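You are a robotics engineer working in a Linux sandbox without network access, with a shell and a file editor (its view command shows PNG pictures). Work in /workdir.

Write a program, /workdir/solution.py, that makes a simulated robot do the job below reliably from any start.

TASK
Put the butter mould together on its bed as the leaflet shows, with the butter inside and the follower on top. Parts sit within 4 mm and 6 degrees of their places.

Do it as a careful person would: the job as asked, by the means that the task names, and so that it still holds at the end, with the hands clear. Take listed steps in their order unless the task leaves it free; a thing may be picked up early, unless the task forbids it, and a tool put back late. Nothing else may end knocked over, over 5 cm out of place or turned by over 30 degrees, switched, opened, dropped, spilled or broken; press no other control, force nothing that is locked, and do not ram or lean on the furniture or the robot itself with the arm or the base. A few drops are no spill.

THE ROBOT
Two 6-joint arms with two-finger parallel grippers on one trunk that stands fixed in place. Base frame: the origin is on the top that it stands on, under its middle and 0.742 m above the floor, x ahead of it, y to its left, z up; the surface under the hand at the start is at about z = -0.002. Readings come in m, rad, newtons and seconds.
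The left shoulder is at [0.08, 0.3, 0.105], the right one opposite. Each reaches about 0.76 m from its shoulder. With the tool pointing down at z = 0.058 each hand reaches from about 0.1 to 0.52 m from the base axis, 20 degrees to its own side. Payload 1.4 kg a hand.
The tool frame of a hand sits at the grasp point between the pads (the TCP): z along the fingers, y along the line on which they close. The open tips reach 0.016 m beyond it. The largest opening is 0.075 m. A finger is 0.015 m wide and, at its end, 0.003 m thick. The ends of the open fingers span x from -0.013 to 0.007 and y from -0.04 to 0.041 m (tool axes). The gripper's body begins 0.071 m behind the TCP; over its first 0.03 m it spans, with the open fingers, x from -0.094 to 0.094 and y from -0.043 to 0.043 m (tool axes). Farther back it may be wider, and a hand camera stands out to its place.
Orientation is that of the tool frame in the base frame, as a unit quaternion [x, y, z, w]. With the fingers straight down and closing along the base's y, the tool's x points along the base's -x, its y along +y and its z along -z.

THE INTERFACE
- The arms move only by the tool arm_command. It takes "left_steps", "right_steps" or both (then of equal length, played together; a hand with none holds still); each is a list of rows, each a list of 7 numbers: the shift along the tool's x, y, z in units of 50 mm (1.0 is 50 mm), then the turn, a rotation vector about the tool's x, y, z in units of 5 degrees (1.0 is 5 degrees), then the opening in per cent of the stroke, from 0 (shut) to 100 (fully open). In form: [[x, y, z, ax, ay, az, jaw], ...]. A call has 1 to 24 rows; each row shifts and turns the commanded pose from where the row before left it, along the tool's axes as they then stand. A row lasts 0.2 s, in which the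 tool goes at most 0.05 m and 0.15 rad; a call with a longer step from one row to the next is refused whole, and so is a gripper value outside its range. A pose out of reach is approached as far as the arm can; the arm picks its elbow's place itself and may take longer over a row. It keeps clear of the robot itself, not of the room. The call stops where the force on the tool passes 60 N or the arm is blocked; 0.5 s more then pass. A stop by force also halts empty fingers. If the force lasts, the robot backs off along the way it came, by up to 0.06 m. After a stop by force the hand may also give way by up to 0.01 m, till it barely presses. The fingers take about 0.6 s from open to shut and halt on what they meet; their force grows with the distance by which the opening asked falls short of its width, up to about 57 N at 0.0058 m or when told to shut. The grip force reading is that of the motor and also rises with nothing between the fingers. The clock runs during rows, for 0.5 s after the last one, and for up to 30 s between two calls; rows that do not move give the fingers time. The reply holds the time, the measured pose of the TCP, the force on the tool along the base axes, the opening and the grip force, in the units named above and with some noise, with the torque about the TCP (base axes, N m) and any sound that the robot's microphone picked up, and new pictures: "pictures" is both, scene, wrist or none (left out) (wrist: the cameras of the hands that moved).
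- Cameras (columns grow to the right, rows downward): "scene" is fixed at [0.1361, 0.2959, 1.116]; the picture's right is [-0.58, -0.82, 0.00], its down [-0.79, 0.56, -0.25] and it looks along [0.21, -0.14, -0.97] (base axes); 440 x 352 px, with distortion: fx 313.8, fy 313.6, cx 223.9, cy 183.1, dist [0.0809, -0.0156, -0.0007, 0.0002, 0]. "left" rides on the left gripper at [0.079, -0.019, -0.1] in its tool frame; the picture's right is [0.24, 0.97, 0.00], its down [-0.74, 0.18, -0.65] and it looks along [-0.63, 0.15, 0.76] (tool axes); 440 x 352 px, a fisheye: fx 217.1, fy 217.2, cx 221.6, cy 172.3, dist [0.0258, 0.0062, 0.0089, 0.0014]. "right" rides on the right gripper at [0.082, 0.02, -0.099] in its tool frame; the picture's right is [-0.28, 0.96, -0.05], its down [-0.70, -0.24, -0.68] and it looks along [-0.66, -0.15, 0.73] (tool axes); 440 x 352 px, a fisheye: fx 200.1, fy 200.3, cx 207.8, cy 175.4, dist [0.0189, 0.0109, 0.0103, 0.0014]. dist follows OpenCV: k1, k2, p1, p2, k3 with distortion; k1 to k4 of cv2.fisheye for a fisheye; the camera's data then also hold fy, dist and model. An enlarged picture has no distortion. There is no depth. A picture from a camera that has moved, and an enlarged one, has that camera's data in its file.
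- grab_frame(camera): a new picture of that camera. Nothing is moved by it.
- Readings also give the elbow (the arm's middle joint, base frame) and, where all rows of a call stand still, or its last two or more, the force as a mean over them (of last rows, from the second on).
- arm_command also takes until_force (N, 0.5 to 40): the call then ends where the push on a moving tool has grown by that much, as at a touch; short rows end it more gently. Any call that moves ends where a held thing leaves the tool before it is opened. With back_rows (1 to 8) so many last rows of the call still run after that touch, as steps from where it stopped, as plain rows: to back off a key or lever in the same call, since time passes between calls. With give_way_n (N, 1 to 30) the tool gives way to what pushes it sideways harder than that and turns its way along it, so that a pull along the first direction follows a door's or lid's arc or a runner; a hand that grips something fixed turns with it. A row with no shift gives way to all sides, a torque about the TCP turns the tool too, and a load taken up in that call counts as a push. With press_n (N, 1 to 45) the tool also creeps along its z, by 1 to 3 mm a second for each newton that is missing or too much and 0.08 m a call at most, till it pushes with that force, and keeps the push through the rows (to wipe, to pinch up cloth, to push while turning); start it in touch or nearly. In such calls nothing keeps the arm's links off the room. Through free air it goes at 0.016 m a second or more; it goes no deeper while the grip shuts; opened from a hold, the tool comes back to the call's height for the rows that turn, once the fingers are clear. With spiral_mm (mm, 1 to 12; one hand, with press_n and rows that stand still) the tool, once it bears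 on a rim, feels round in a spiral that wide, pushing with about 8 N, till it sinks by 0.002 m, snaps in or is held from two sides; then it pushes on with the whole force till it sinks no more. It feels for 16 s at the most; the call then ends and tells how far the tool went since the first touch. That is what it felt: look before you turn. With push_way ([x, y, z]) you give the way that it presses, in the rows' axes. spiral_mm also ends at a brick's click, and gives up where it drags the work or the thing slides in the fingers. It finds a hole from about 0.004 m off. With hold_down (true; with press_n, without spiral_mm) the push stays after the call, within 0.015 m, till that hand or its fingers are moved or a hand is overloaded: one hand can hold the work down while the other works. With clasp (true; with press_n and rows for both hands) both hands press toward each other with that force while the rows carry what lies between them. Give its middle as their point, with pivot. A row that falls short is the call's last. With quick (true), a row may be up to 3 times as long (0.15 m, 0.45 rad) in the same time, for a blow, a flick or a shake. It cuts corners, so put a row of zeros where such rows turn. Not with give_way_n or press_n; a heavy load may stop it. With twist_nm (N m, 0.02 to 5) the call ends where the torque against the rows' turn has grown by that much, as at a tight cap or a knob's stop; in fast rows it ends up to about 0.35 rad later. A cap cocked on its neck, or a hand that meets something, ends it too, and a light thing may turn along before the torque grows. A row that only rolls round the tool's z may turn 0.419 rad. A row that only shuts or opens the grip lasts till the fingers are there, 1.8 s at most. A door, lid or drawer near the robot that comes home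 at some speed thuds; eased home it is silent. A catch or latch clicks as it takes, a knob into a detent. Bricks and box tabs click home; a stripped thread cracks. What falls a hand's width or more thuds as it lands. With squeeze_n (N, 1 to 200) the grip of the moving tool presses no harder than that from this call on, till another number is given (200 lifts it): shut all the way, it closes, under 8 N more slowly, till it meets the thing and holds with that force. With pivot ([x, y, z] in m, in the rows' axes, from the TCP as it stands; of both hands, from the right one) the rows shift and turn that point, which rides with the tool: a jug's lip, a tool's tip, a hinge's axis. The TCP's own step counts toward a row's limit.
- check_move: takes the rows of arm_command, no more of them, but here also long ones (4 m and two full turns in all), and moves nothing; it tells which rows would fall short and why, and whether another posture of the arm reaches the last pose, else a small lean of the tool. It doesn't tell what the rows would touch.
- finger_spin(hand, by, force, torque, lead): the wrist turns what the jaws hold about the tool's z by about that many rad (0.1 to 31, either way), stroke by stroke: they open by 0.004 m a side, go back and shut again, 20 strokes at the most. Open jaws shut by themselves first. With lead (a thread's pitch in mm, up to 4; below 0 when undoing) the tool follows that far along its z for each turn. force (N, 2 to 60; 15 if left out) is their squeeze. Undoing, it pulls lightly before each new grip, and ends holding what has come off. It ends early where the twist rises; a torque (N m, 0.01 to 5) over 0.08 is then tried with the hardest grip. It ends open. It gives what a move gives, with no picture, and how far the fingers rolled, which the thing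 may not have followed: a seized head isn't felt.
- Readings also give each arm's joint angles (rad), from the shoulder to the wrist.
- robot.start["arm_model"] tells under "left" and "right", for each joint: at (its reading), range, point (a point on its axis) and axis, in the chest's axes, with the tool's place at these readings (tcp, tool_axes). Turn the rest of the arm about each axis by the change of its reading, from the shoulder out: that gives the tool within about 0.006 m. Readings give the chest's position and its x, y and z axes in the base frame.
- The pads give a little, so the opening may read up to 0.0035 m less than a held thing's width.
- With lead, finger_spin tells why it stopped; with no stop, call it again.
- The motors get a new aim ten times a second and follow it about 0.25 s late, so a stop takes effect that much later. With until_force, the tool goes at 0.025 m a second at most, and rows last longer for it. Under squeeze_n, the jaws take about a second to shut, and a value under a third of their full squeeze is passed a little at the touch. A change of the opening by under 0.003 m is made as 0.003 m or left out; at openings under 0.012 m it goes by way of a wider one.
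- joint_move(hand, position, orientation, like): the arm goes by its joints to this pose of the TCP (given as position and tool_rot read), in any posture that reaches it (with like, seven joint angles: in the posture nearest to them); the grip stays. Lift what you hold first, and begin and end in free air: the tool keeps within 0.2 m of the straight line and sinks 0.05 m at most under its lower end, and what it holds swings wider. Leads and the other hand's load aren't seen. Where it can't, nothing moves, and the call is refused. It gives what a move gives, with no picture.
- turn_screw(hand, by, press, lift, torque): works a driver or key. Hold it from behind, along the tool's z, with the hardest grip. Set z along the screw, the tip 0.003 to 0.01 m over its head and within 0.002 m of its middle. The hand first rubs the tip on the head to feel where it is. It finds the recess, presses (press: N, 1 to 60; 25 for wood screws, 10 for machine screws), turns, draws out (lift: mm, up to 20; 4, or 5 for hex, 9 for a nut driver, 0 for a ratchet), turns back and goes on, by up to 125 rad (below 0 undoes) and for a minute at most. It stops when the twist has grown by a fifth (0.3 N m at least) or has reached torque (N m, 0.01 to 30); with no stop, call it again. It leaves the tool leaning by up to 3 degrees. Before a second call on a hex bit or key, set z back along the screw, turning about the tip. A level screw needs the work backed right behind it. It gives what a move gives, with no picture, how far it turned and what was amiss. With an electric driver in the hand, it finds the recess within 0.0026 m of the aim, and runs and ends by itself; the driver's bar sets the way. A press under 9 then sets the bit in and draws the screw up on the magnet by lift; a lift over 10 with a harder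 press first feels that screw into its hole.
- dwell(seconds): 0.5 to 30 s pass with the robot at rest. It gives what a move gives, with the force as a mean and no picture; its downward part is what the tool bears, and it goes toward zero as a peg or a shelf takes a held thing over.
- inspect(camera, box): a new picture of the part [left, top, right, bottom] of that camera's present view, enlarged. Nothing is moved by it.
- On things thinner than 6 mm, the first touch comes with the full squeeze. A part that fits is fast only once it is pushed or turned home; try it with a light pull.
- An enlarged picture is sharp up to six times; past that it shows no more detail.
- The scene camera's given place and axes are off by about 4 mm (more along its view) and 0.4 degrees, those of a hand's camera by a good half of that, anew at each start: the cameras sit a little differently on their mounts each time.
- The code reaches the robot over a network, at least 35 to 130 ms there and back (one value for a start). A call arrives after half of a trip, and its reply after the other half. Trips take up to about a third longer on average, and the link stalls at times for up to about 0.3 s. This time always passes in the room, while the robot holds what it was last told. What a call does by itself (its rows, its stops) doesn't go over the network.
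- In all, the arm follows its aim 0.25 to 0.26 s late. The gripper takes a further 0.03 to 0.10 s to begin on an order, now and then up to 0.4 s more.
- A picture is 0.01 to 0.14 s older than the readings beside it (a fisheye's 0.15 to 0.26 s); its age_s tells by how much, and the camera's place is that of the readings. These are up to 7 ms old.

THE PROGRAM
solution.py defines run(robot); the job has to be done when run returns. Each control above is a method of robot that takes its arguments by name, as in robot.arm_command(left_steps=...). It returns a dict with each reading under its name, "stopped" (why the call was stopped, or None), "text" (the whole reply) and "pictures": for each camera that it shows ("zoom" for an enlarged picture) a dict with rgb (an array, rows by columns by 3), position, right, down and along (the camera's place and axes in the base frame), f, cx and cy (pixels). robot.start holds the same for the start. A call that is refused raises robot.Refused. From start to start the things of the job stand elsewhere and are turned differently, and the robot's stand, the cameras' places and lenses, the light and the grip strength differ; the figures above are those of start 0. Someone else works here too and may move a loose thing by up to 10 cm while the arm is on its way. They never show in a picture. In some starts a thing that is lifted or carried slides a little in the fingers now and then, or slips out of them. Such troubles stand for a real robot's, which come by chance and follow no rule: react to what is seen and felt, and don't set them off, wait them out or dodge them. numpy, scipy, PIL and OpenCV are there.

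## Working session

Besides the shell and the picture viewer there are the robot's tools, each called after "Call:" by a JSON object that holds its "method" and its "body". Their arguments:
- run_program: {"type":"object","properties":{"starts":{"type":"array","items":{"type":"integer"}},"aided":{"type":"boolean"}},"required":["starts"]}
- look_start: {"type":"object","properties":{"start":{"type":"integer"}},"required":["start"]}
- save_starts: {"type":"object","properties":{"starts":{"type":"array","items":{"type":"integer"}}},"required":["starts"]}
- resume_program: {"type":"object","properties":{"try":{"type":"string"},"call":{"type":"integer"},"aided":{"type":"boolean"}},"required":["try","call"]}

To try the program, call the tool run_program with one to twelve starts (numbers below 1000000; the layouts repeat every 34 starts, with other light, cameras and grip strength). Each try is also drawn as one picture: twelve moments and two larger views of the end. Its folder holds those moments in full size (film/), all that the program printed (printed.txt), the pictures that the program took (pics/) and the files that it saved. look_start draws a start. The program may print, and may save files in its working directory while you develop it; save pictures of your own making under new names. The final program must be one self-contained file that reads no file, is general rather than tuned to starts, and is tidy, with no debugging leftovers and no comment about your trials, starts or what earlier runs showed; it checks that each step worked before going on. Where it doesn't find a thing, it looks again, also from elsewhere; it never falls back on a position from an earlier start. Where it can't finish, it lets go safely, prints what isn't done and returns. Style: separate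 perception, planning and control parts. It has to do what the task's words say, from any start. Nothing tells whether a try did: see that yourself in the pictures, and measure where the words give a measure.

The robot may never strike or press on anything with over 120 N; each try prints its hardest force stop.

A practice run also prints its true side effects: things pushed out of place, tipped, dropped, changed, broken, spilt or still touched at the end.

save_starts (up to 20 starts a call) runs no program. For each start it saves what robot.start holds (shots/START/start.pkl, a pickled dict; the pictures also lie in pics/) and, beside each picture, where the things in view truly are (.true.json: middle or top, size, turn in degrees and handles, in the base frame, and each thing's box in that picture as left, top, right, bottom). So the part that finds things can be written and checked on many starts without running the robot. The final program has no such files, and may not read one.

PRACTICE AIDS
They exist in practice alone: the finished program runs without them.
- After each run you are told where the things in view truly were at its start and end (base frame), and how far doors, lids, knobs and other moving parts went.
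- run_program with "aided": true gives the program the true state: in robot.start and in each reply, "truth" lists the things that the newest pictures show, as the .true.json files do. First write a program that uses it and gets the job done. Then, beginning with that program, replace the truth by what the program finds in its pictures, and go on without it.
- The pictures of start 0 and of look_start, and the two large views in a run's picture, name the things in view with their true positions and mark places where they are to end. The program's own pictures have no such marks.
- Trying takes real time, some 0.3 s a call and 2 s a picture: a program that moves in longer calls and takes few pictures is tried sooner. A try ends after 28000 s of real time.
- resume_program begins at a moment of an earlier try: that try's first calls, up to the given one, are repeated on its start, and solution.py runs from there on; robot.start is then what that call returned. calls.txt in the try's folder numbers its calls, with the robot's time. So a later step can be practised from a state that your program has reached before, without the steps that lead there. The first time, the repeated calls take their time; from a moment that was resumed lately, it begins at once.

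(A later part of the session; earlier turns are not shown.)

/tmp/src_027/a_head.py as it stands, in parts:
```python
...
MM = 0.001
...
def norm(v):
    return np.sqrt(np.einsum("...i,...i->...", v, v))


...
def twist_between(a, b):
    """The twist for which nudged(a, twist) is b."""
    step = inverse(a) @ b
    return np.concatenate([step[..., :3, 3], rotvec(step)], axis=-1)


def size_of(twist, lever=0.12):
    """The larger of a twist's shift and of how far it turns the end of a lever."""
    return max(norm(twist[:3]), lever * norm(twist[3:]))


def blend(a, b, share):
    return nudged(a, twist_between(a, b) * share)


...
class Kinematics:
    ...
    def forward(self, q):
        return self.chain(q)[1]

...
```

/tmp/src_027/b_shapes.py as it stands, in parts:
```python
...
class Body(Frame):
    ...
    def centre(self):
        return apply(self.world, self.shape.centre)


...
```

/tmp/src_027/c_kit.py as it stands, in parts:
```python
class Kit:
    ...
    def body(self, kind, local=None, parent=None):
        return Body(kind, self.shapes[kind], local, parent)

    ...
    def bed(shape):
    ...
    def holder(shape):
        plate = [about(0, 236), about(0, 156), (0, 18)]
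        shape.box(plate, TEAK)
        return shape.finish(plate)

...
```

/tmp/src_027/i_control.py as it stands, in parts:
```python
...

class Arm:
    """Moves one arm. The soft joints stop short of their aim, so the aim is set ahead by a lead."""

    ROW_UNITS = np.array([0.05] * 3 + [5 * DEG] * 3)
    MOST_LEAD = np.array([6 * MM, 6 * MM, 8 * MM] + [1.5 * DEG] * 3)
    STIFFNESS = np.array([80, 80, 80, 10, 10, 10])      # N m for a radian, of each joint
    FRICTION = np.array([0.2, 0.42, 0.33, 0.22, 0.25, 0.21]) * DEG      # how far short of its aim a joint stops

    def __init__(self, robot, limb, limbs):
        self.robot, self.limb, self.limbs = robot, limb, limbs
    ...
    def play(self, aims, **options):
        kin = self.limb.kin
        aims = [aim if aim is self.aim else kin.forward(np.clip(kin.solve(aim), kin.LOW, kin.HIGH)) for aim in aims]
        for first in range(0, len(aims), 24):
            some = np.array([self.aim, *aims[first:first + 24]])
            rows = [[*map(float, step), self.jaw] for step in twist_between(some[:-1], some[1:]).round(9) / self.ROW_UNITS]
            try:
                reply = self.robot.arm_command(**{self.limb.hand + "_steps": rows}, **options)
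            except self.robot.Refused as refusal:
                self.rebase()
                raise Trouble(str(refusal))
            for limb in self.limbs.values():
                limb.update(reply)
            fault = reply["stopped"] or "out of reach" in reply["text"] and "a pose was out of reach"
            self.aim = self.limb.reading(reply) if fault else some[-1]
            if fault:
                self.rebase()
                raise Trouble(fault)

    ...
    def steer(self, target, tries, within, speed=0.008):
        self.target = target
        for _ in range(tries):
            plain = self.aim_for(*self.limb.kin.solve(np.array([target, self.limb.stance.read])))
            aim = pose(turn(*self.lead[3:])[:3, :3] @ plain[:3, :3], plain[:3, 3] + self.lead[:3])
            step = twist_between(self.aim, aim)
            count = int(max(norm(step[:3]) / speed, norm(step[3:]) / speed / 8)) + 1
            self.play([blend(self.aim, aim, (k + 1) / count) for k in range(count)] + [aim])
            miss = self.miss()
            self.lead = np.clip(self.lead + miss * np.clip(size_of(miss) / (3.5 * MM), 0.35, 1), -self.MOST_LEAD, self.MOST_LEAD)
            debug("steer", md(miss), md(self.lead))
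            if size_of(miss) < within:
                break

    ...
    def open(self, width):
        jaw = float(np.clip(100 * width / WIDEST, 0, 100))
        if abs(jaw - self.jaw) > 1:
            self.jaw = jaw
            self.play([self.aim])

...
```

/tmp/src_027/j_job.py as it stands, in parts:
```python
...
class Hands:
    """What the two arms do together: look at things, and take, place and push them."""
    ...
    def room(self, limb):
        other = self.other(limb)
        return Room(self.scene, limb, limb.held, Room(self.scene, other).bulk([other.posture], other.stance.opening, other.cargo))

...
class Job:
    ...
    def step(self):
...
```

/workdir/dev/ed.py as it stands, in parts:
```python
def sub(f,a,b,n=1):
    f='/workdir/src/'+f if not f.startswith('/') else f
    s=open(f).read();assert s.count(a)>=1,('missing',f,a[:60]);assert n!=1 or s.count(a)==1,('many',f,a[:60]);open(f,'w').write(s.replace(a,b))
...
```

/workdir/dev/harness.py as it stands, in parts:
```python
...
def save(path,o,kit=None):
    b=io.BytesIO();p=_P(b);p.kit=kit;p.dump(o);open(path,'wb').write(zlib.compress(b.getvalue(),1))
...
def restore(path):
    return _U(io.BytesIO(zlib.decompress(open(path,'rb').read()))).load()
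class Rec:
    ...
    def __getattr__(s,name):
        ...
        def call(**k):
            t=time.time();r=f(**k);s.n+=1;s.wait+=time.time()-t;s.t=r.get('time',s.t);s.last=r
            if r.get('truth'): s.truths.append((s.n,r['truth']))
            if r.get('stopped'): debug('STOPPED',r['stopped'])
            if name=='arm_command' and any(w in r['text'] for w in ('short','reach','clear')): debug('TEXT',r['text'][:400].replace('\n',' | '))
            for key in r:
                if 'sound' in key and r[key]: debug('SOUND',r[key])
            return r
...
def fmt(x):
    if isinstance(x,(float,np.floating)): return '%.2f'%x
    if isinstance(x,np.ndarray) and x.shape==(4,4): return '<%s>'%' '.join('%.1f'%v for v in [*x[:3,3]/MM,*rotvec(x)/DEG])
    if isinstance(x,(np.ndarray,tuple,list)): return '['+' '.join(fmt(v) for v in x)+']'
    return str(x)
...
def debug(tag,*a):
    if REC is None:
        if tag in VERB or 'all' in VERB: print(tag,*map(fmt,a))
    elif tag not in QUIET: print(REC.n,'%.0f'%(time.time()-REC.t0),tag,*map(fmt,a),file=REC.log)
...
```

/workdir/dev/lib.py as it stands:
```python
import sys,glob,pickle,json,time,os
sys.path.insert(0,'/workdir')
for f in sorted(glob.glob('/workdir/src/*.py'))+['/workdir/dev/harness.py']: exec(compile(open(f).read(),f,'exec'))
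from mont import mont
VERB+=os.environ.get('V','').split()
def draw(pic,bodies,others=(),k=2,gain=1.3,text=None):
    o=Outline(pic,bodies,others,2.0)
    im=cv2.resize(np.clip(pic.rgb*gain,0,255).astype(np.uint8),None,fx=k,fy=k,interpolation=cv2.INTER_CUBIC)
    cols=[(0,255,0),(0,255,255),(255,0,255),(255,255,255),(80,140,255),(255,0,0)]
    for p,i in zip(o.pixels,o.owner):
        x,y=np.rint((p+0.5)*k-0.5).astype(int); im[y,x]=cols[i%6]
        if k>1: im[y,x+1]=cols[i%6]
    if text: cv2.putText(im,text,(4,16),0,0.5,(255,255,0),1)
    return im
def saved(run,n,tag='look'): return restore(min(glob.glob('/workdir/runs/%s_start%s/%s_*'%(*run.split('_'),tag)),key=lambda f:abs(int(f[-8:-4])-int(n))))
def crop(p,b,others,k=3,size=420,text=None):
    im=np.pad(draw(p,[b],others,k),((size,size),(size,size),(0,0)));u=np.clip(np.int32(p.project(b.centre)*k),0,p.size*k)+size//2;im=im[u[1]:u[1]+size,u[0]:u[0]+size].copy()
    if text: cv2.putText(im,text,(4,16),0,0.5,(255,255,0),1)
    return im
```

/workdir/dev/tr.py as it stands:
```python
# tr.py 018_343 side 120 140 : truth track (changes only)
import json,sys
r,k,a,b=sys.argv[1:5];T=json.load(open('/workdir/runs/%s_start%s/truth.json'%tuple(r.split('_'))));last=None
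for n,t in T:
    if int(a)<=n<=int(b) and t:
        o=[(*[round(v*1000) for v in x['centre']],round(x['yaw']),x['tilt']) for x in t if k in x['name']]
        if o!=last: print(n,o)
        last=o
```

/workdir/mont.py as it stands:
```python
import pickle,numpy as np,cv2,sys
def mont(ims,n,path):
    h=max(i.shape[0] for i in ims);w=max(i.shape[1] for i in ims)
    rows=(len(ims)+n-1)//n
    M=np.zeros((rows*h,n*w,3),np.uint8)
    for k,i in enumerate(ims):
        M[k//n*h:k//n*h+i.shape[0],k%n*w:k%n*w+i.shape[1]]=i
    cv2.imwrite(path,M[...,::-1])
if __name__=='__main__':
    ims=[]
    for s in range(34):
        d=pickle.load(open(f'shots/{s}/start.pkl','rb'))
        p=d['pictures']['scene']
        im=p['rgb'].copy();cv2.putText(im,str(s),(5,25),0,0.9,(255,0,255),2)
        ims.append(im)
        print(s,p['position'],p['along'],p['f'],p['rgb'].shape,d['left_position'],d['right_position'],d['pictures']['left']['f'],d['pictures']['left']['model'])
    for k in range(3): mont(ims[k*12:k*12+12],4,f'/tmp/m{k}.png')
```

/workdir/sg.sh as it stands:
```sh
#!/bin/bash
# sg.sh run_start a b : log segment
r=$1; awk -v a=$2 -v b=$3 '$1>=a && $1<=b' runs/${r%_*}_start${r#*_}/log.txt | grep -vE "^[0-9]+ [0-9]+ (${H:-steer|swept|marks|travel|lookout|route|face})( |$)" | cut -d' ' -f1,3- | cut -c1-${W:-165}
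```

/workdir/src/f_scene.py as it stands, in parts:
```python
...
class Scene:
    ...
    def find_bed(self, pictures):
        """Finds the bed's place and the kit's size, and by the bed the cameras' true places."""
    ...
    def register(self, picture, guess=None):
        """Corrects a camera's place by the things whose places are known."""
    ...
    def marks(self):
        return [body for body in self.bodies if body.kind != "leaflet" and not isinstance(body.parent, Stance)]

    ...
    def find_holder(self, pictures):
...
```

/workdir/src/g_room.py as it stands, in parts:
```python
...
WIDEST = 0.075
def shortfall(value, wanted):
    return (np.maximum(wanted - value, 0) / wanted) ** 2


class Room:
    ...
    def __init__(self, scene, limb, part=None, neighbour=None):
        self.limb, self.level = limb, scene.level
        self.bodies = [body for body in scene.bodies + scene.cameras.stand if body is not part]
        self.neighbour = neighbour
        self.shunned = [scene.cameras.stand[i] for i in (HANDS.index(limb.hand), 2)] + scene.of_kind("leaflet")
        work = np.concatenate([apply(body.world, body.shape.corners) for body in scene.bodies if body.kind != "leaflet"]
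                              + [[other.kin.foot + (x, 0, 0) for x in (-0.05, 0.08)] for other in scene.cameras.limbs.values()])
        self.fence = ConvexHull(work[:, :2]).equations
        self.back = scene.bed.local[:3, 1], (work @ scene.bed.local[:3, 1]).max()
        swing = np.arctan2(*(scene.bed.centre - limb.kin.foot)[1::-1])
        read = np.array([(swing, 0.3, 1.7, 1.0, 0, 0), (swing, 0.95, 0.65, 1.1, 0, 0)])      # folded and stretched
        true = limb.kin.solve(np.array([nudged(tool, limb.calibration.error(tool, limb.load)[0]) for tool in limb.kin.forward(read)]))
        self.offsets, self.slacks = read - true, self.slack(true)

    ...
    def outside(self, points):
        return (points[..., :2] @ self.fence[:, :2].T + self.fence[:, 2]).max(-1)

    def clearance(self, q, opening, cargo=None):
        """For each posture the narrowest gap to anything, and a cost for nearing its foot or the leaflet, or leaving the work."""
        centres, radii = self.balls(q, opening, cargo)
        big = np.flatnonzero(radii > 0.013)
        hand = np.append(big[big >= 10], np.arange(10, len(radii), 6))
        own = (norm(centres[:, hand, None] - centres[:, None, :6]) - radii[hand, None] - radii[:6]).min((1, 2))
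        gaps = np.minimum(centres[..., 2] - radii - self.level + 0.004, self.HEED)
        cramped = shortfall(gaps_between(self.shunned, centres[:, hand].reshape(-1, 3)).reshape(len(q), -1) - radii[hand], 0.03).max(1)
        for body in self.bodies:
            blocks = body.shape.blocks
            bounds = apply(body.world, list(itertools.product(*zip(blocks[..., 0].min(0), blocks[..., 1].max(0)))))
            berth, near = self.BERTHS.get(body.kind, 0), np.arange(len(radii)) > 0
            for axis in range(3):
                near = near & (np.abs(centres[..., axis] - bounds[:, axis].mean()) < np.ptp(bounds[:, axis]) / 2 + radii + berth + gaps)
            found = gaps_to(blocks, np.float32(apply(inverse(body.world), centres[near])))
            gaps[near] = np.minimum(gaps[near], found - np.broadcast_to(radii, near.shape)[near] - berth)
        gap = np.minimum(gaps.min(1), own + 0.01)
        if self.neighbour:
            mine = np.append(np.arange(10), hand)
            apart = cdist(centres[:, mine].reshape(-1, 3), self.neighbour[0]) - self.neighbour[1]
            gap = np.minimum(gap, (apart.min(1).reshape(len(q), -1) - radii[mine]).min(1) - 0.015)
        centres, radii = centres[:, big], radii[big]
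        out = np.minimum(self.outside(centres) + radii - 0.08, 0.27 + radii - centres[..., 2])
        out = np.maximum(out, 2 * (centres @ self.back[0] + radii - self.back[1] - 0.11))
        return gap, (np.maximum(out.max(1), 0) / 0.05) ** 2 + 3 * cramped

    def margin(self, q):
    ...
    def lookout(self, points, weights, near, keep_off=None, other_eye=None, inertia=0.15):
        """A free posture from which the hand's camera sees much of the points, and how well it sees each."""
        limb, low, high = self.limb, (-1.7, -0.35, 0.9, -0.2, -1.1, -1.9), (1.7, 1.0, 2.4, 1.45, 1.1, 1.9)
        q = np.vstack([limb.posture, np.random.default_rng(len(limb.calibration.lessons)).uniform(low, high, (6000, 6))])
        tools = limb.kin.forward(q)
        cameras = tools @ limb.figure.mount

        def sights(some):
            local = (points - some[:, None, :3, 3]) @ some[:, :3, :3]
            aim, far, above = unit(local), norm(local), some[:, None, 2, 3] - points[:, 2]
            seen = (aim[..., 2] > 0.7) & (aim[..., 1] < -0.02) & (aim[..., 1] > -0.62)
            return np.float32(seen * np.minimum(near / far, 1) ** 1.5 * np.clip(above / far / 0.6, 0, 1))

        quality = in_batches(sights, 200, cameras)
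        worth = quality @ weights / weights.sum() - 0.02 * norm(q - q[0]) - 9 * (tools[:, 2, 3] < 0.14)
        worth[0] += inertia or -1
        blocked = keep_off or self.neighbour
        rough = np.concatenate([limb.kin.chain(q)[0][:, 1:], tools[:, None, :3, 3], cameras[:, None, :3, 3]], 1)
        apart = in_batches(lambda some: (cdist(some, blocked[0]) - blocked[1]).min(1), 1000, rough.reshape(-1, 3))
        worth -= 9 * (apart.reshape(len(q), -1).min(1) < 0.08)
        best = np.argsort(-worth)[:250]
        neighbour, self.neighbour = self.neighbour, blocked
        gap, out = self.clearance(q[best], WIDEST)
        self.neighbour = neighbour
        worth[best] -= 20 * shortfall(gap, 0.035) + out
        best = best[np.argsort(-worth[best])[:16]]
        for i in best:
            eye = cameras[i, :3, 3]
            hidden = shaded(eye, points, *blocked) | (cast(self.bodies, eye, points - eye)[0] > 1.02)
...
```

```bash
cd /workdir && sed -n '/^class Clues/,/^class Calibration/p' src/e_search.py && cat > /tmp/v.py <<'EOF'
exec(open('/workdir/dev/lib.py').read())
S,P=saved('027_356',0,'survey');VERB+=['aim']
S.find_bed(P);pl=[S.register(p) for p in P];S.find_holder(P);print(pl,fmt(S.holder.local))
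save('/tmp/s356.pkl',(S,P),S.kit)
mont([crop(p,S.holder,S.bodies,1,420) for p in P],4,'/tmp/a.png')
EOF
OMP_NUM_THREADS=1 python /tmp/v.py
```

```text
class Clues:
    """Coarse maps of a picture: how near the known things are, and the colours and edges that they leave over."""

    TIMES, DIRECTIONS = 3, 12

    def __init__(self, picture, bodies):
        self.picture, self.lens, self.bodies = picture, picture.reduced(self.TIMES), bodies
        size, block = tuple(self.lens.size), np.ones((3, 3), np.uint8)
        self.rays = self.lens.rays(np.stack(np.meshgrid(*(np.arange(0.5, n, 2) for n in size)), -1))
        self.near = np.where(self.lens.valid, cv2.dilate(self.nearness(picture.robot), block, iterations=2), 999)
        self.tints = in_batches(lambda rows: np.float16(tint(rows / np.float32(256)) - picture.table), 64, picture.smooth)
        self.ground = picture.ground = in_batches(suits_table, 64, self.tints)
        xx, xy, yy = self.slope_products(picture.smooth)
        strength, angle = np.hypot(xx - yy, 2 * xy) ** 0.5, np.arctan2(2 * xy, xx - yy) / 2
        merit = np.clip(strength - 0.008, 0, None) / (strength + 0.025)
        edges = (cv2.GaussianBlur(cv2.dilate(merit * np.sin(angle - k * np.pi / self.DIRECTIONS) ** 16, block), (0, 0), 0.8)
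                 for k in range(self.DIRECTIONS))
        self.edges = np.array([np.float16(layer - cv2.blur(layer, (15, 15)) / 2 - 0.08) for layer in edges])
        self.noted, self.colour = [], None

    def slope_products(self, image):
        """The means, in each coarse cell, of the products xx, xy and yy of the tint's slopes."""
        def products(rows):
            strip = np.float32(image[np.clip(np.arange(rows[0] - 4, rows[-1] + 5), 0, len(image) - 1)]) / 256
            level = cv2.blur(strip, (9, 9)) + 10
            dx, dy = ((cv2.Sobel(strip, -1, *way) / 8 / level)[4:-4] @ TINT_AXES.T for way in ((1, 0), (0, 1)))
            fine = np.stack([(a * b).sum(2) for a, b in ((dx, dx), (dx, dy), (dy, dy))], -1)
            return cv2.resize(fine, None, fx=1 / self.TIMES, fy=1 / self.TIMES, interpolation=cv2.INTER_AREA)

        return np.moveaxis(in_batches(products, 32 * self.TIMES, np.arange(len(image))), 2, 0)

    def nearness(self, bodies):
        near = cast(bodies, self.lens.eye, self.rays.reshape(-1, 3))[0].reshape(self.rays.shape[:2])
        return cv2.resize(np.float32(near), tuple(self.lens.size), interpolation=cv2.INTER_NEAREST)

    def direction(self, along):
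        return np.rint(np.arctan2(along[..., 1], along[..., 0]) / np.pi * self.DIRECTIONS).astype(int) % self.DIRECTIONS

    def discount(self, body):
        """Takes note of a thing that hides others, and whose own colour and edges are no clues."""
        near, block = self.nearness([body]), np.ones((5, 5), np.uint8)
        own = cv2.resize(cv2.dilate(np.uint8(near > self.near), block), tuple(self.picture.size)) > 0
        self.near = np.maximum(self.near, near)
        self.noted.append(body)
        if own.any():
            tints = np.float32(self.tints[own])
            suits = 0.0 if body.kind == "leaflet" else body.shape.hue.suits(tints, np.median(tints, 0))
            self.ground[own] = np.maximum(self.ground[own], suits)
            outline, drawn = Outline(self.lens, [body], self.bodies, 2.0), np.zeros(self.edges.shape, bool)
            drawn[(self.direction(outline.along), *np.rint(outline.pixels.T[::-1]).astype(int))] = True
            drawn = ndimage.maximum_filter(drawn, (3, 7, 7), mode="wrap")
            self.edges[drawn] = np.minimum(self.edges[drawn], 0.03)

    def tune(self, shape, distance):
        """Gets ready for a shape; patches of its colour that are far too long for it do not count."""
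        for body in [body for body in self.bodies if body not in self.noted]:
            self.discount(body)
        like = in_batches(lambda tints, ground: likeness(np.float32(tints), shape.hue, ground), 64, self.tints, self.ground)
        self.colour = cv2.resize(np.maximum(like, like / 2), tuple(self.lens.size), interpolation=cv2.INTER_AREA)
        _, labels, boxes, _ = cv2.connectedComponentsWithStats(cv2.erode(np.uint8(self.colour > 0), np.ones((3, 3), np.uint8)))
        huge = np.uint8(norm(boxes[:, 2:4]) * distance / self.lens.focal[0] > 2 * shape.radius + 0.16)[labels] * (labels > 0)
        self.colour[cv2.dilate(huge, np.ones((5, 5), np.uint8)) > 0] = 0

    def find(self, points):
        """The points' pixels, the same as indices to the maps, and whether they are in sight."""
        pixels = self.lens.project(points)
        at = tuple(np.clip(np.rint(pixels[..., i]), 0, self.lens.size[i] - 1).astype(int) for i in (1, 0))
        return pixels, at, (norm(points - self.lens.eye) - 5 * MM) * self.near[at] < 1

    def scores(self, shape, poses):
        """How much of the picture a shape would account for at each of many poses."""
        ways, sizes, points = shape.aspects()
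        aspect = (np.einsum("nj,nji->ni", self.lens.eye - poses[:, :3, 3], poses[:, :3, :3]) @ ways.T).argmax(1)
        pixels, (rows, columns), seen = self.find(points[aspect] @ poses[:, None, :3, :3].swapaxes(2, 3) + poses[:, None, None, :3, 3])
        fill = self.colour[rows[:, 0], columns[:, 0]] * seen[:, 0]
        outline = self.edges[self.direction(pixels[:, 2] - pixels[:, 1]), rows[:, 1], columns[:, 1]] * seen[:, 1]
        return fill.mean(1) * sizes[aspect] + 2.5 * outline.mean(1, np.float32) * sizes[aspect] ** 0.5


class Relief:
    """The heights of the table and of all that is known to be on it."""

    STEP, LOW, CELLS = 2.5 * MM, np.array([-0.3, -0.9]), (560, 720)

    def __init__(self, bodies, level):
        self.heights = np.full(self.CELLS, level, np.float32)
        for body in bodies:
            points = apply(body.world, dots(body.shape, 1.5 * self.STEP, 1 if abs(body.world[2, 2]) > 0.95 else None))
            np.maximum.at(self.heights, self.cells(points), points[:, 2])
        self.heights = ndimage.minimum_filter(ndimage.maximum_filter(self.heights, 3), 5)

    def cells(self, points):
        return tuple(np.clip((points[..., i] - self.LOW[i]) / self.STEP, 0, self.CELLS[i] - 1).astype(int) for i in (0, 1))

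    def under(self, points):
        return self.heights[self.cells(points)]

    def hover(self, points, poses):
        """How far each pose could sink till one of its points touches."""
        def drops(some):
            placed = points @ some[:, :3, :3].swapaxes(1, 2) + some[:, None, :3, 3]
            return (placed[..., 2] - self.under(placed)).min(1)

        return in_batches(drops, 500, poses)

    def settle(self, shape, poses, random):
        """Lets the poses sink onto what is under them, and tip where that is uneven."""
        points = dots(shape)
        poses[:, 2, 3] -= self.hover(points, poses)
        high = np.flatnonzero((points @ poses[:, 2, :3].T + poses[:, 2, 3]).min(0) > self.heights[0, 0] + 2 * MM)
        for width in np.geomspace(0.2, 0.04, 14) if len(high) else ():
            tipped = jiggled(poses[high], shape.centre, random, 0, (width, width, 0))
            tipped[:, 2, 3] -= self.hover(points, tipped)
            lower = (tipped - poses[high])[:, 2] @ (*shape.centre, 1) < 0
            poses[high[lower]] = tipped[lower]
        return poses


def jiggled(poses, centre, random, shifts, turns):
    """The poses shifted, and turned about one of their points, by chance amounts along the world's axes."""
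    out = poses.copy()
    out[:, :3, :3] = Rotation.from_rotvec(random.normal(size=(len(poses), 3)) * turns).as_matrix() @ poses[:, :3, :3]
    out[:, :3, 3] += (poses - out)[:, :3, :3] @ centre + random.normal(size=(len(poses), 3)) * shifts
    return out


def dragnet(shape, rests, clues, relief, places, random, count=8):
    """Breeds poses of a shape, resting anyhow near any of the places, that suit all the pictures at once."""
    places = np.column_stack([places, relief.under(places) + random.uniform(0.2, 1, len(places)) * np.ptp(shape.corners, axis=0).min()])
    colour = sum(clue.colour[at] * seen for clue in clues for _, at, seen in [clue.find(places)])
    weights = np.clip(colour, 0, 1.5) ** 2 + 1e-6
    patch = np.unique(np.floor(places[:, :2] / 0.1) @ (1, 100), return_inverse=True)[1]
    weights /= np.sqrt(np.bincount(patch, weights)[patch] + 5)
    seeds = places[np.append(random.choice(len(places), 9000, p=weights / weights.sum()), np.arange(5000))]
    poses, points = np.array(rests)[random.integers(len(rests), size=len(seeds))], dots(shape)
    poses[:, :3] = axis_turns(2, random.uniform(0, 2 * np.pi, len(seeds))) @ poses[:, :3]
    poses[:, :3, 3] = seeds - np.einsum("nij,nj->ni", poses[:, :3, :3], random.choice(points, (len(seeds), 3)).mean(1))
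    fresh, poses, scores = relief.settle(shape, poses, random), poses[:0], np.zeros(0)
    for width, kept in zip(np.geomspace(1, 0.2, 12), np.geomspace(300, count, 12).round().astype(int)):
        afloat = np.maximum(np.abs(relief.hover(points, fresh)) / MM - 3, 0) * 0.06
        merits = in_batches(lambda some: sum(clue.scores(shape, some) for clue in clues), 300, fresh)
        poses, scores = np.vstack([poses, fresh]), np.append(scores, merits - afloat)
        order = np.argsort(-scores)[:2500]
        spans = np.einsum("nij,j,nkj->nik", poses[order, :3, :3], points.std(0), poses[order, :3, :3]).reshape(-1, 9)
        marks = np.hstack([poses[order, :3] @ (*shape.centre, 1), poses[order, :3, :3] @ (shape.corners.mean(0) - shape.centre), spans])
        free, best = np.ones(len(order), bool), []
        while free.any() and len(best) < kept:
            best.append(order[free.argmax()])
            free &= norm((marks - marks[free.argmax()]) * np.repeat((0.3 + 0.5 * width, 1, 1), (3, 3, 9))) > 0.01
        poses, scores, litter = poses[best], scores[best], 1500 // kept + 5
        reach = width * random.random((litter * len(poses), 1))
        fresh = jiggled(np.repeat(poses, litter, 0), shape.centre, random, reach * (0.008, 0.008, 0.003),
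                        reach * (0.6, 0.6, 1) * 0.012 / shape.radius)
    return list(zip(scores, poses))


def colour_match(picture, body, others):
    """How well the body's colour fills its silhouette and no more (-1 to 1), the share of it that shows, and the tints there."""
    pixels = picture.project(apply(body.world, body.shape.corners))
    size = np.ptp(pixels, axis=0)
    step = max(np.sqrt(size.prod()) / 50, 1.0)
    grid = np.stack(np.meshgrid(*(pixels[:, i].min() + np.arange(-4, size[i] / step + 5) * step for i in (0, 1))), -1)
    rays = picture.rays(grid.reshape(-1, 2))
    own, (near, _, which) = cast([body], picture.eye, rays)[0], cast(others + picture.robot, picture.eye, rays)
    inside, shown = (own > 0).reshape(grid.shape[:2]), picture.shows(grid)
    seen = (own > near).reshape(inside.shape) & shown
    rim = ndimage.binary_dilation(inside, iterations=4) & ~ndimage.binary_dilation(inside) & shown
    rim, unsure = rim & (which < 0).reshape(inside.shape), 0.3 * (rim & (which >= 0).reshape(inside.shape)).sum()
    tints = tint(picture.colours(grid)) - picture.table
    like = likeness(tints, body.shape.hue, None if picture.ground is None else sample(picture.ground, grid))
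    if body.kind == "butter" and picture.ground is not None and norm(picture.eye - body.centre) > 0.22:      # unlike wood, it is plain
        heights = (picture.eye[2] + rays[:, 2] / np.maximum(own, 0.01)).reshape(inside.shape)
        top = ndimage.binary_erosion(seen & (heights > body.centre[2] + 0.018), iterations=3)
        if top.sum() > 30: debug("top", tints[top].std(0), tints[top].mean(0))
        if top.sum() > 30 and tints[top, 0].std() > 0.07:
            like[seen] = -1
    score = 0.6 * like[seen].sum() / (seen.sum() + 1) - 0.4 * (like[rim].sum() - 0.5 * unsure) / (rim.sum() + unsure + 1)
    return score, seen.sum() / (inside.sum() + 1), tints[seen]


class Calibration:
aim [0.64 [-0.98 -0.80 0.16 0.04 0.16 0.06]]
aim [0.64 [-0.39 -3.78 -4.49 2.84 -0.91 1.19]]
aim [0.64 [-1.65 -2.67 -2.38 0.50 -0.22 0.69]]
aim [0.63 [-9.78 1.75 11.47 2.67 -0.14 1.76]]
aim [0.64 [-0.99 -0.43 0.04 -0.02 0.04 -0.01]]
aim [0.63 [-9.78 1.75 11.48 2.67 -0.14 1.76]]
aim [0.64 [-1.63 -2.66 -2.37 0.50 -0.23 0.69]]
aim [0.64 [0.86 2.03 1.26 0.01 0.59 -0.85]]
[True, True, True, True] <489.1 -90.4 -3.2 0.6 -0.1 -96.3>
```

View /tmp/a.png

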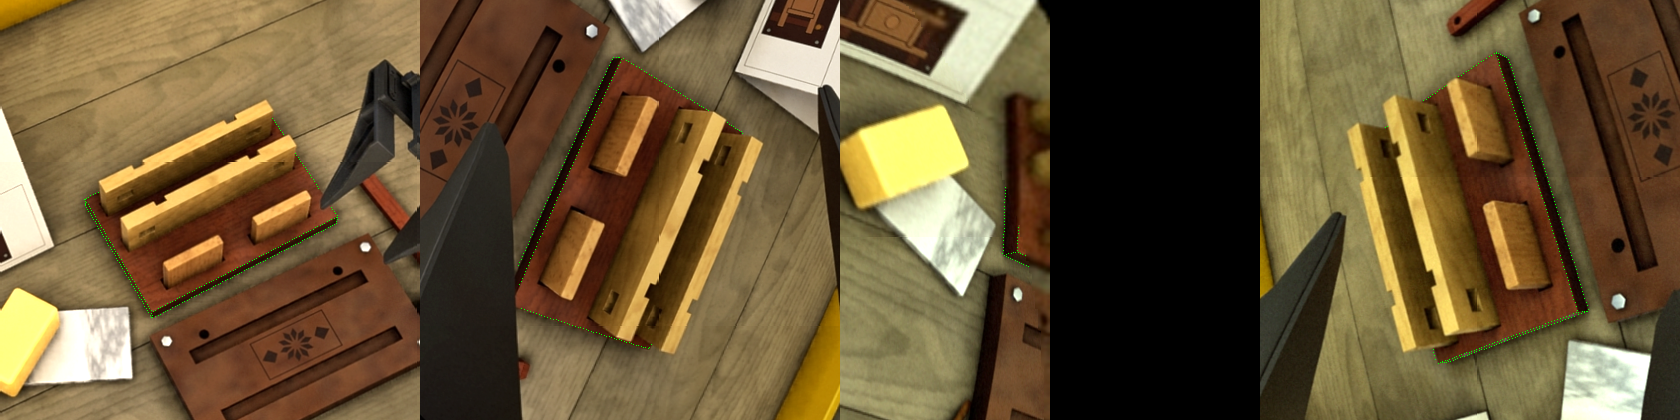

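```bash
cd /workdir && python dev/tr.py 027_356 "tie bar" 540 600 | tail -4; python - <<'EOF'
exec(open('/workdir/dev/ed.py').read())
sub('e_search.py','''for body in [body for body in self.bodies if body not in self.noted]:''','''for body in sorted([body for body in self.bodies if body not in self.noted], key=lambda body: -body.centre[2]):''')
EOF
export OMP_NUM_THREADS=1 OPENBLAS_NUM_THREADS=1; V="net found seek" python dev/det2.py 027_356 | grep -E " bar|027" | cut -c1-170; grep -h TEXT runs/027*/log.txt | cut -c1-330 | head -5; ./sg.sh 027_349 610 620
```

```text
540 [(289, -151, 52, -98, 0), (412, -411, 9, 155, 0)]
558 [(289, -151, 52, -98, 0), (343, -455, 9, 156, 0)]
net bar 2.28[368.53 -252.39 9.86] 2.11[367.13 -250.94 14.01] 2.02[363.80 -245.86 17.49] 1.79[364.79 -241.98 20.70]
seek bar 0.70 315 0.80 [370.03 -252.91 8.62]
seek bar 0.55 300 0.68 [367.32 -249.41 12.79]
seek bar 0.35 315 0.16 [364.31 -246.17 16.95]
seek bar 0.48 336 0.65 [367.87 -244.85 18.60]
seek bar 0.44 346 0.24 [367.94 -252.99 8.48]
seek bar 0.69 148 0.41 [421.00 -407.96 5.98]
seek bar 0.44 328 0.19 [365.48 -251.87 9.57]
found bar 1.50
net bar 1.71[421.21 -405.03 8.49] 1.56[415.67 -394.56 15.55] 1.52[-36.53 125.99 11.48] 1.52[-39.00 105.67 9.41]
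seek bar 0.68 149 0.40 [420.29 -406.44 7.30]
seek bar 0.64 148 0.38 [416.84 -397.85 14.44]
seek bar 0.24 227 -0.35 [-34.17 129.15 9.56]
seek bar 0.22 260 -0.50 [-37.46 106.46 8.93]
seek bar 0.16 250 -0.60 [-44.48 73.60 7.43]
seek bar 0.17 282 -0.59 [-35.47 119.20 8.01]
found bar 1.08
027_356 29s but 8 fol 7 blo 9 bar 10 bar 10 pin 8 pin 10 
618 1189 TEXT time: 621.9 | left_position: [0.1392, 0.0411, 0.6646] | left_tool_rot: [-0.239, -0.428, 0.661, -0.568] | left_wrist_force: [-0.5, 0.1, -0.2] | left_torque: [-0.01, 0.03, -0.02] | left_grip_width: 0.0748 | left_finger_force: 0.1 | left_joint angles: [0.997, -0.353, 0.0, 1.103, 0.243, 1.253, 0.553] | left_elbow: [0.0
612 look pin  3 0.46 420 0.90 1.00 all 0.52 body [-0.20 0.36 0.15 -2.97 -1.57 -0.71] hand [-1.18 -0.62 0.50 0.14 -0.15 0.10]
614 glide [-0.25 0.25 -0.32 -0.15 0.09 0.03] [-0.09 0.09 -0.11 -0.05 0.03 0.01] [1.00 0.50 0.20]
617 look pin  3 0.46 392 0.93 1.00 all 0.52 body [-0.14 -0.12 0.12 0.01 -0.33 -0.04] hand [1.15 0.41 -0.31 -0.01 0.12 -0.24]
618 TEXT time: 621.9 | left_position: [0.1392, 0.0411, 0.6646] | left_tool_rot: [-0.239, -0.428, 0.661, -0.568] | left_wrist_force: [-0.5, 0.1, -0.2] | left_torque: 
618 TROUBLE a pose was out of reach
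620 shut 74.80 0.10
```

```bash
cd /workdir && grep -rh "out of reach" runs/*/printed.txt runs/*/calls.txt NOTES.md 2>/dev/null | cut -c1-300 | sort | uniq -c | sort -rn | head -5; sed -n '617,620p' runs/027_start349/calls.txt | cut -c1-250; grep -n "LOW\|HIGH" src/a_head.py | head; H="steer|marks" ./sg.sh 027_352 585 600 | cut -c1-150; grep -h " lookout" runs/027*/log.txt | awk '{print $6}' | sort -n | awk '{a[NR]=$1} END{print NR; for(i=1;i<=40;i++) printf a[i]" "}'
```

```text
617 619.9 s inspect
618 621.9 s arm_command
619 622.9 s arm_command
620 623.7 s arm_command
142:    LOW = np.array([-2.58, -1.535, 0.30, -1.535, -1.535, -2.059])
143:    HIGH = np.array([2.58, 2.059, 3.05, 1.535, 1.535, 2.059])
190:        return np.minimum(q - self.LOW, self.HIGH - q).min(-1)
585 look pin held 2 0.58 204 0.62 0.88 all 0.62 body [0.21 -0.06 0.34 -0.01 0.09 -0.00] hand [-0.05 0.07 0.04 -0.00 -0.01 -0.00]
586 glide [0.25 0.41 -0.28 0.16 0.02 0.05] [0.69 0.40 -0.30 0.15 0.04 0.09] [-0.20 0.70 -1.20]
587 ease 1 2 [0.38 0.53 0.51 -0.09 0.07 0.05] [0.82 0.59 -0.12 0.11 0.06 0.11] [-0.10 0.40 -1.00]
590 ease 2 2 [-0.29 0.85 -1.39 -0.09 0.07 0.05] [0.72 1.03 -1.67 0.14 0.14 0.17] [0.30 -1.10 3.20]
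593 look pin held 2 0.54 207 0.57 0.88 all 0.59 body [0.41 -0.05 0.45 0.05 -0.00 -0.02] hand [0.12 0.17 -0.01 -0.02 -0.00 -0.02]
593 placed pin True [2.58 0.76 0.22] 0.13
595 glide [-0.10 0.81 -1.60 0.42 0.22 -0.01] [0.12 0.41 -1.10 0.18 0.10 -0.01] [-0.10 0.00 -1.00]
597 look pin  2 0.61 340 0.90 1.00 all 0.65 body [-1.07 5.16 -0.86 -3.76 0.12 0.04] hand [-0.24 -0.07 -0.24 -0.04 -0.04 -0.01]
597 released pin []
597 route pin 1.92 4 4 [[0 14 3]]
597 LEG pin left 1.92 <8.3 -0.0 5.7 -163.1 0.0 76.1> <160.2 -95.2 8.3 -104.3 -24.3 -119.4> <441.1 132.5 84.5 1.7 -0.8 129.6>
597 lookout right 5589 0.45 [-0.02 0.03 1.59 0.31 -1.08 1.51]
597 travel right [-0.02 0.03 1.59 0.31 -1.08 1.51]
597 TROUBLE row 24 steps farther than a row can; nothing moved
599 shut 26.00 0.10
344
-25.30 -22.95 -22.05 -11.75 -9.71 -7.09 -3.80 -2.69 -1.48 -0.71 -0.65 -0.63 -0.43 -0.40 -0.35 -0.18 -0.18 -0.16 -0.13 -0.12 -0.07 -0.06 -0.05 -0.05 -0.04 -0.02 -0.02 -0.02 -0.02 -0.02 -0.02 -0.01 -0.01 -0.01 -0.01 -0.01 -0.01 -0.01 -0.01 -0.01 
```

```bash
cd /workdir && python - <<'EOF'
exec(open('/workdir/dev/ed.py').read())
sub('g_room.py','''        centres, radii = centres[:, big], radii[big]
        out = np.minimum(self.outside(centres) + radii - 0.08, 0.27 + radii - centres[..., 2])
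        out = np.maximum(out, 2 * (centres @ self.back[0] + radii - self.back[1] - 0.11))
        return gap, (np.maximum(out.max(1), 0) / 0.05) ** 2 + 3 * cramped
''','''        return gap, self.trespass(centres[:, big], radii[big]) + 3 * cramped

    def trespass(self, centres, radii):
        """For each set of balls, a cost for going low outside the work or far behind it, where unknown things may stand."""
        out = np.minimum(self.outside(centres) + radii - 0.08, 0.27 + radii - centres[..., 2])
        out = np.maximum(out, 2 * (centres @ self.back[0] + radii - self.back[1] - 0.11))
        return (np.maximum(out.max(1), 0) / 0.05) ** 2
''')
sub('g_room.py','mine = np.append(np.arange(10), hand)','mine = np.append(np.arange(1, 10), hand)')
sub('g_room.py','''        limb, low, high = self.limb, (-1.7, -0.35, 0.9, -0.2, -1.1, -1.9), (1.7, 1.0, 2.4, 1.45, 1.1, 1.9)
''','''        limb, low, high = self.limb, (self.swings[0], -0.35, 0.9, -0.2, -1.1, -1.9), (self.swings[1], 1.0, 2.4, 1.45, 1.1, 1.9)
''')
sub('g_room.py','''        worth -= 9 * (apart.reshape(len(q), -1).min(1) < 0.08)
''','''        worth -= 20 * shortfall(apart.reshape(len(q), -1).min(1), 0.1) + self.trespass(rough, 0.03)
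''')
sub('g_room.py','''        swing = np.arctan2(*(scene.bed.centre - limb.kin.foot)[1::-1])
        read = np.array([(swing, 0.3, 1.7, 1.0, 0, 0), (swing, 0.95, 0.65, 1.1, 0, 0)])      # folded and stretched
''','''        swings = [np.arctan2(*(body.centre - limb.kin.foot)[1::-1]) for body in [scene.bed] + scene.marks()]
        self.swings = max(min(*swings, 0) - 0.3, -1.7), min(max(*swings, 0) + 0.3, 1.7)
        read = np.array([(swings[0], 0.3, 1.7, 1.0, 0, 0), (swings[0], 0.95, 0.65, 1.1, 0, 0)])      # folded and stretched
''')
EOF
grep -H " lookout" runs/027*/log.txt | awk '$6<-1' | cut -c10-100; grep -n "def arm_balls" -A16 src/c_kit.py
```

```text
start349/log.txt:605 1165 lookout left 4174 -11.75 [-0.99 -0.35 1.10 0.24 0.33 -0.52]
start349/log.txt:624 1195 lookout left 4174 -22.95 [-0.99 -0.35 1.10 0.24 0.33 -0.52]
start349/log.txt:737 1403 lookout right 2913 -2.69 [1.40 -0.35 1.48 -0.09 0.83 -1.31]
start352/log.txt:557 1062 lookout right 4665 -22.05 [-0.63 0.35 1.92 1.43 -1.03 1.30]
start352/log.txt:576 1095 lookout right 2497 -7.09 [-1.58 0.23 1.49 1.30 -0.66 0.93]
start355/log.txt:536 919 lookout left 5299 -25.30 [1.05 0.41 1.41 1.30 0.83 -1.73]
start355/log.txt:562 962 lookout left 805 -1.48 [1.66 0.61 1.08 0.41 0.91 -1.61]
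start358/log.txt:483 949 lookout right 517 -3.80 [0.78 -0.35 1.80 0.15 0.05 -0.87]
start359/log.txt:565 1106 lookout left 5452 -9.71 [0.89 0.31 1.55 1.39 0.63 -1.72]
203:    def arm_balls(self, q):
204-        """Centres (world) and radii of balls that cover upper arm, forearm and wrist."""
205-        local = np.array([(0, 0, 70, 45), (0, 0, 135, 42), (0, 0, 200, 42), (1, 0, 0, 58), (1, -55, 40, 55),
206-                          (1, -60, 110, 42), (1, -60, 175, 42), (2, 0, -74, 50), (2, -55, -55, 48), (2, -60, 0, 50)])
207-        poses = self.link_poses(q)[..., local[:, 0], :3, :]
208-        centres = poses[..., 3] + (poses[..., 0] * local[:, 1:2] + poses[..., 2] * local[:, 2:3]) * MM
209-        return centres, local[:, 3] * MM
210-
211-
212-def robot_stand():
213-    """The arms' feet and the mast between them."""
214-    foot = robot_shape([(-39, 39), (-102, 102), (-10, 20)], *[[(-x, x), (-y, y), (0, 75)] for x, y in ((37, 20), (30, 30), (20, 37))],
215-                       *[[(-x, x + 12), (-y, y), (72, 138)] for x, y in ((40, 28), (30, 40), (18, 48))])
216-    mast = robot_shape(*[[(-x, x), (-y, y), (-10, 70)] for x, y in ((50, 18), (38, 38), (18, 50))], [(-40, 28), (-28, 28), (0, 130)])
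217-    pole = robot_shape([(-22, 22), (-22, 22), (0, 750)])
218-    return [Body("robot", foot, shift(*Kinematics(hand).foot)) for hand in HANDS] + [
219-        Body("robot", mast), Body("robot", pole, shift(z=0.08) @ turn(y=-16 * DEG))]
```

```bash
cd /workdir && cat > dev/wat.py <<'EOF'
# wat.py RUN:n .. : first lookout of the step from a checkpoint
exec(open('/workdir/dev/lib.py').read());VERB+=['lookout','LEG','SHOVE','CLEAR','PUSH']
class Done(BaseException): pass
def post(s,limb,q):
    r=s.room(limb);print('  gap/out',fmt(r.clearance(q[None],WIDEST)),'tool',fmt(limb.kin.forward(q)[:3,3]));raise Done
Hands.post=post
for a in sys.argv[1:]:
    r,n=a.split(':');f=max(g for g in glob.glob('/workdir/runs/%s_start%s/ck_*'%tuple(r.split('_'))) if int(g[-8:-4])<=int(n));job=restore(f);print(f[-25:]);t=time.time()
    try: job.step()
    except Done: pass
    except Trouble as e: print('TROUBLE',e)
    print('  %.0fs'%(time.time()-t))
EOF
export OMP_NUM_THREADS=1 OPENBLAS_NUM_THREADS=1; python dev/wat.py 027_349:605 027_349:737 027_352:557 027_355:536 027_358:483 027_359:565 | cut -c1-150
```

```text
/027_start349/ck_0605.pkl
LEG pin right 2.17 <7.0 0.0 7.2 -0.0 -130.0 -0.0> <195.5 184.7 6.0 7.2 -80.3 8.5> <304.7 49.5 83.1 0.4 1.5 -61.8>
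lookout left 3060 -6.46 [-0.94 -0.34 0.93 0.20 -0.84 -1.45]
  gap/out [[0.04] [0.00]] tool [0.24 0.22 0.74]
  4s
/027_start349/ck_0737.pkl
LEG pin left 1.98 <8.0 2.1 5.7 156.3 20.6 -72.9> <210.5 -73.0 5.4 21.0 -79.5 -0.4> <418.6 156.4 83.1 1.7 -0.5 118.2>
lookout right 3932 0.05 [0.92 -0.34 1.26 1.23 0.30 -1.42]
  gap/out [[0.04] [0.00]] tool [0.30 -0.14 0.42]
  0s
/027_start352/ck_0557.pkl
LEG pin left 4.49 <9.7 0.0 2.7 -0.0 -100.0 -0.0> <38.4 -127.7 7.0 -18.9 -80.9 -21.5> <158.0 -89.6 6.9 -102.3 -27.4 -116.7>
lookout right 1419 -5.58 [1.31 -0.35 1.08 0.44 0.95 -1.34]
  gap/out [[0.04] [0.03]] tool [0.26 -0.17 0.62]
  2s
/027_start355/ck_0536.pkl
LEG bar right 4.32 <0.9 0.0 19.0 -0.0 -160.0 -0.0> <98.2 -86.9 -3.0 -0.5 -0.0 -28.4> <253.4 200.0 -2.4 0.0 0.0 180.0>
lookout left 4968 -5.60 [-0.34 -0.35 1.18 0.43 0.72 -0.93]
  gap/out [[0.04] [0.00]] tool [0.24 0.09 0.59]
  1s
/027_start358/ck_0483.pkl
LEG side left 1.57 <0.4 0.0 52.3 -0.0 -170.0 -0.0> <170.3 -130.5 -1.7 -0.1 -1.5 -179.6> <341.3 143.9 10.1 0.0 0.0 57.1>
lookout right 2211 -0.01 [0.89 -0.33 1.06 0.06 0.21 -0.28]
  gap/out [[0.04] [0.00]] tool [0.25 -0.14 0.71]
  0s
/027_start359/ck_0565.pkl
LEG bar right 4.71 <0.0 -5.9 26.7 -104.1 104.1 37.9> <203.5 -152.0 -2.7 -0.1 1.1 10.8> <202.4 182.3 36.2 0.0 0.0 -42.6>
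lookout left 857 -0.02 [0.76 0.16 1.29 1.15 0.92 -0.83]
  gap/out [[0.04] [0.00]] tool [0.42 0.43 0.31]
  1s
```

```bash
cd /workdir && python - <<'EOF'
exec(open('/workdir/dev/ed.py').read())
sub('g_room.py','(self.swings[0], -0.35, 0.9,','(self.swings[0], -0.5, 0.9,')
sub('g_room.py','9 * (tools[:, 2, 3] < 0.14)','30 * (np.abs(tools[:, 2, 3] - 0.31) > 0.17)')
sub('i_control.py','''        for first in range(0, len(aims), 24):
''','''        aims = [aim for a, b in zip([self.aim] + aims, aims) for aim in strides(a, b, 0.048, 0.148)]
        for first in range(0, len(aims), 24):
''')
sub('i_control.py','''            step = twist_between(self.aim, aim)
            count = int(max(norm(step[:3]) / speed, norm(step[3:]) / speed / 8)) + 1
            self.play([blend(self.aim, aim, (k + 1) / count) for k in range(count)] + [aim])
            miss = self.miss()
            self.lead = np.clip(self.lead + miss * np.clip(size_of(miss) / (3.5 * MM), 0.35, 1), -self.MOST_LEAD, self.MOST_LEAD)
''','''            self.play(strides(self.aim, aim, speed, 8 * speed) + [aim])
            before, miss = miss, self.miss()
            gain = 0.35 if before[:3] @ miss[:3] < 0 else np.clip(size_of(miss) / (3.5 * MM), 0.35, 1)
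            self.lead = np.clip(self.lead + gain * miss, -self.MOST_LEAD, self.MOST_LEAD)
''')
sub('i_control.py','''        self.target = target
        for _ in range(tries):''','''        self.target, miss = target, np.zeros(6)
        for _ in range(tries):''')
sub('i_control.py','''class Arm:
''','''def strides(start, goal, length, angle):
    """Poses that lead evenly to the goal, in steps of at most this length and angle."""
    step = twist_between(start, goal)
    count = int(max(norm(step[:3]) / length, norm(step[3:]) / angle)) + 1
    return [blend(start, goal, k / count) for k in range(1, count)] + [goal]


class Arm:
''')
sub('/workdir/dev/harness.py',"""debug('TEXT',r['text'][:400].replace('\\n',' | '))""","""debug('TEXT',*[l for l in r['text'].split('\\n') if any(w in l for w in ('short','reach','clear'))])""")
EOF
grep -n "def blend" -A5 src/a_head.py; grep -n "def nudged" -A12 src/a_head.py; H="marks|swept" ./sg.sh 027_355 583 596 | cut -c1-140; export OMP_NUM_THREADS=1; python dev/stuck.py 027_353 745 pin
```

```text
104:def blend(a, b, share):
105-    return nudged(a, twist_between(a, b) * share)
106-
107-
108-def carry(t):
109-    """The matrix that turns a twist of the pose t into the same motion of the frame it is given in."""
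88:def nudged(t, twist):
89-    """The pose shifted by twist[:3] and turned by twist[3:] in its own axes."""
90-    return t @ shift(*twist[:3]) @ turn(*twist[3:])
91-
92-
93-def twist_between(a, b):
94-    """The twist for which nudged(a, twist) is b."""
95-    step = inverse(a) @ b
96-    return np.concatenate([step[..., :3, 3], rotvec(step)], axis=-1)
97-
98-
99-def size_of(twist, lever=0.12):
100-    """The larger of a twist's shift and of how far it turns the end of a lever."""
583 look bar held 2 0.68 249 0.37 0.84 all 0.56 body [0.02 0.07 0.02 0.23 -0.09 0.03] hand [0.49 0.02 0.17 0.02 -0.06 0.10]
583 placed bar True [-2.01 -2.69 5.11] 0.52
584 steer [0.32 -1.04 1.30 0.05 -0.01 -0.05] [-0.39 -0.39 -0.23 0.02 -0.01 0.04]
584 glide [0.32 -1.04 1.30 0.05 -0.01 -0.05] [-0.39 -0.39 -0.23 0.02 -0.01 0.04] [-0.60 -1.90 0.00]
586 look bar held 2 0.76 241 0.43 0.84 all 0.58 body [0.17 -0.04 -0.16 -0.29 -0.18 0.01] hand [1.51 0.91 0.76 -0.05 -0.02 0.09]
587 steer [-0.19 -0.80 -0.10 0.02 -0.08 -0.12] [-0.45 -0.67 -0.27 0.03 -0.03 -0.00]
587 glide [-0.19 -0.80 -0.10 0.02 -0.08 -0.12] [-0.45 -0.67 -0.27 0.03 -0.03 -0.00] [0.40 -0.90 -0.90]
588 steer [0.74 0.49 0.52 0.36 0.00 0.28] [-0.20 -0.50 -0.09 0.15 -0.03 0.09]
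588 glide [0.74 0.49 0.52 0.36 0.00 0.28] [-0.20 -0.50 -0.09 0.15 -0.03 0.09] [1.60 2.70 -0.60]
590 look bar held 2 0.69 235 0.42 0.84 all 0.56 body [-0.12 -0.02 0.03 -0.06 0.21 0.01] hand [1.86 0.56 0.62 -0.06 -0.04 0.21]
591 steer [-1.36 0.73 -0.64 -0.15 -0.28 0.28] [-0.85 -0.15 -0.40 0.08 -0.16 0.23]
592 steer [0.24 -0.97 -0.74 -0.35 0.06 0.02] [-0.76 -0.50 -0.66 -0.04 -0.14 0.23]
593 steer [0.14 1.43 6.56 0.48 -0.04 -0.09] [-0.62 0.94 5.90 0.44 -0.19 0.14]
594 steer [-1.96 -1.67 -9.24 -0.82 0.17 0.06] [-2.58 -0.73 -3.35 -0.38 -0.01 0.20]
595 steer [1.34 2.23 8.26 0.82 -0.27 -0.04] [-1.25 1.50 4.91 0.44 -0.28 0.16]
595 glide [1.34 2.23 8.26 0.82 -0.27 -0.04] [-1.25 1.50 4.91 0.44 -0.28 0.16] [-0.60 -3.10 -0.70]
595 TROUBLE the right hand is held up
596 steer [-0.90 -0.20 -2.30 -0.39 -0.06 0.08] [-0.64 -0.14 -1.63 -0.28 -0.05 0.05]
<111.1 225.5 5.3 -68.3 -68.3 -95.4> 4 None over False
0 src 270/[0.00 0.16] 0/[inf inf] goals [[0.05 1.06] [0.34 1.36] [0.74 1.76] [1.24 2.26]] [[6.19 inf] [3.31 inf] [1.85 10.50] [1.25 3.81]]
1 src 391/[0.00 0.10] 2/[5.83 4.37] goals [[0.05 0.97] [0.34 1.27] [0.74 1.67] [1.24 2.17]] [[6.19 inf] [3.31 inf] [1.85 10.50] [1.25 3.81]]
rests 576
```

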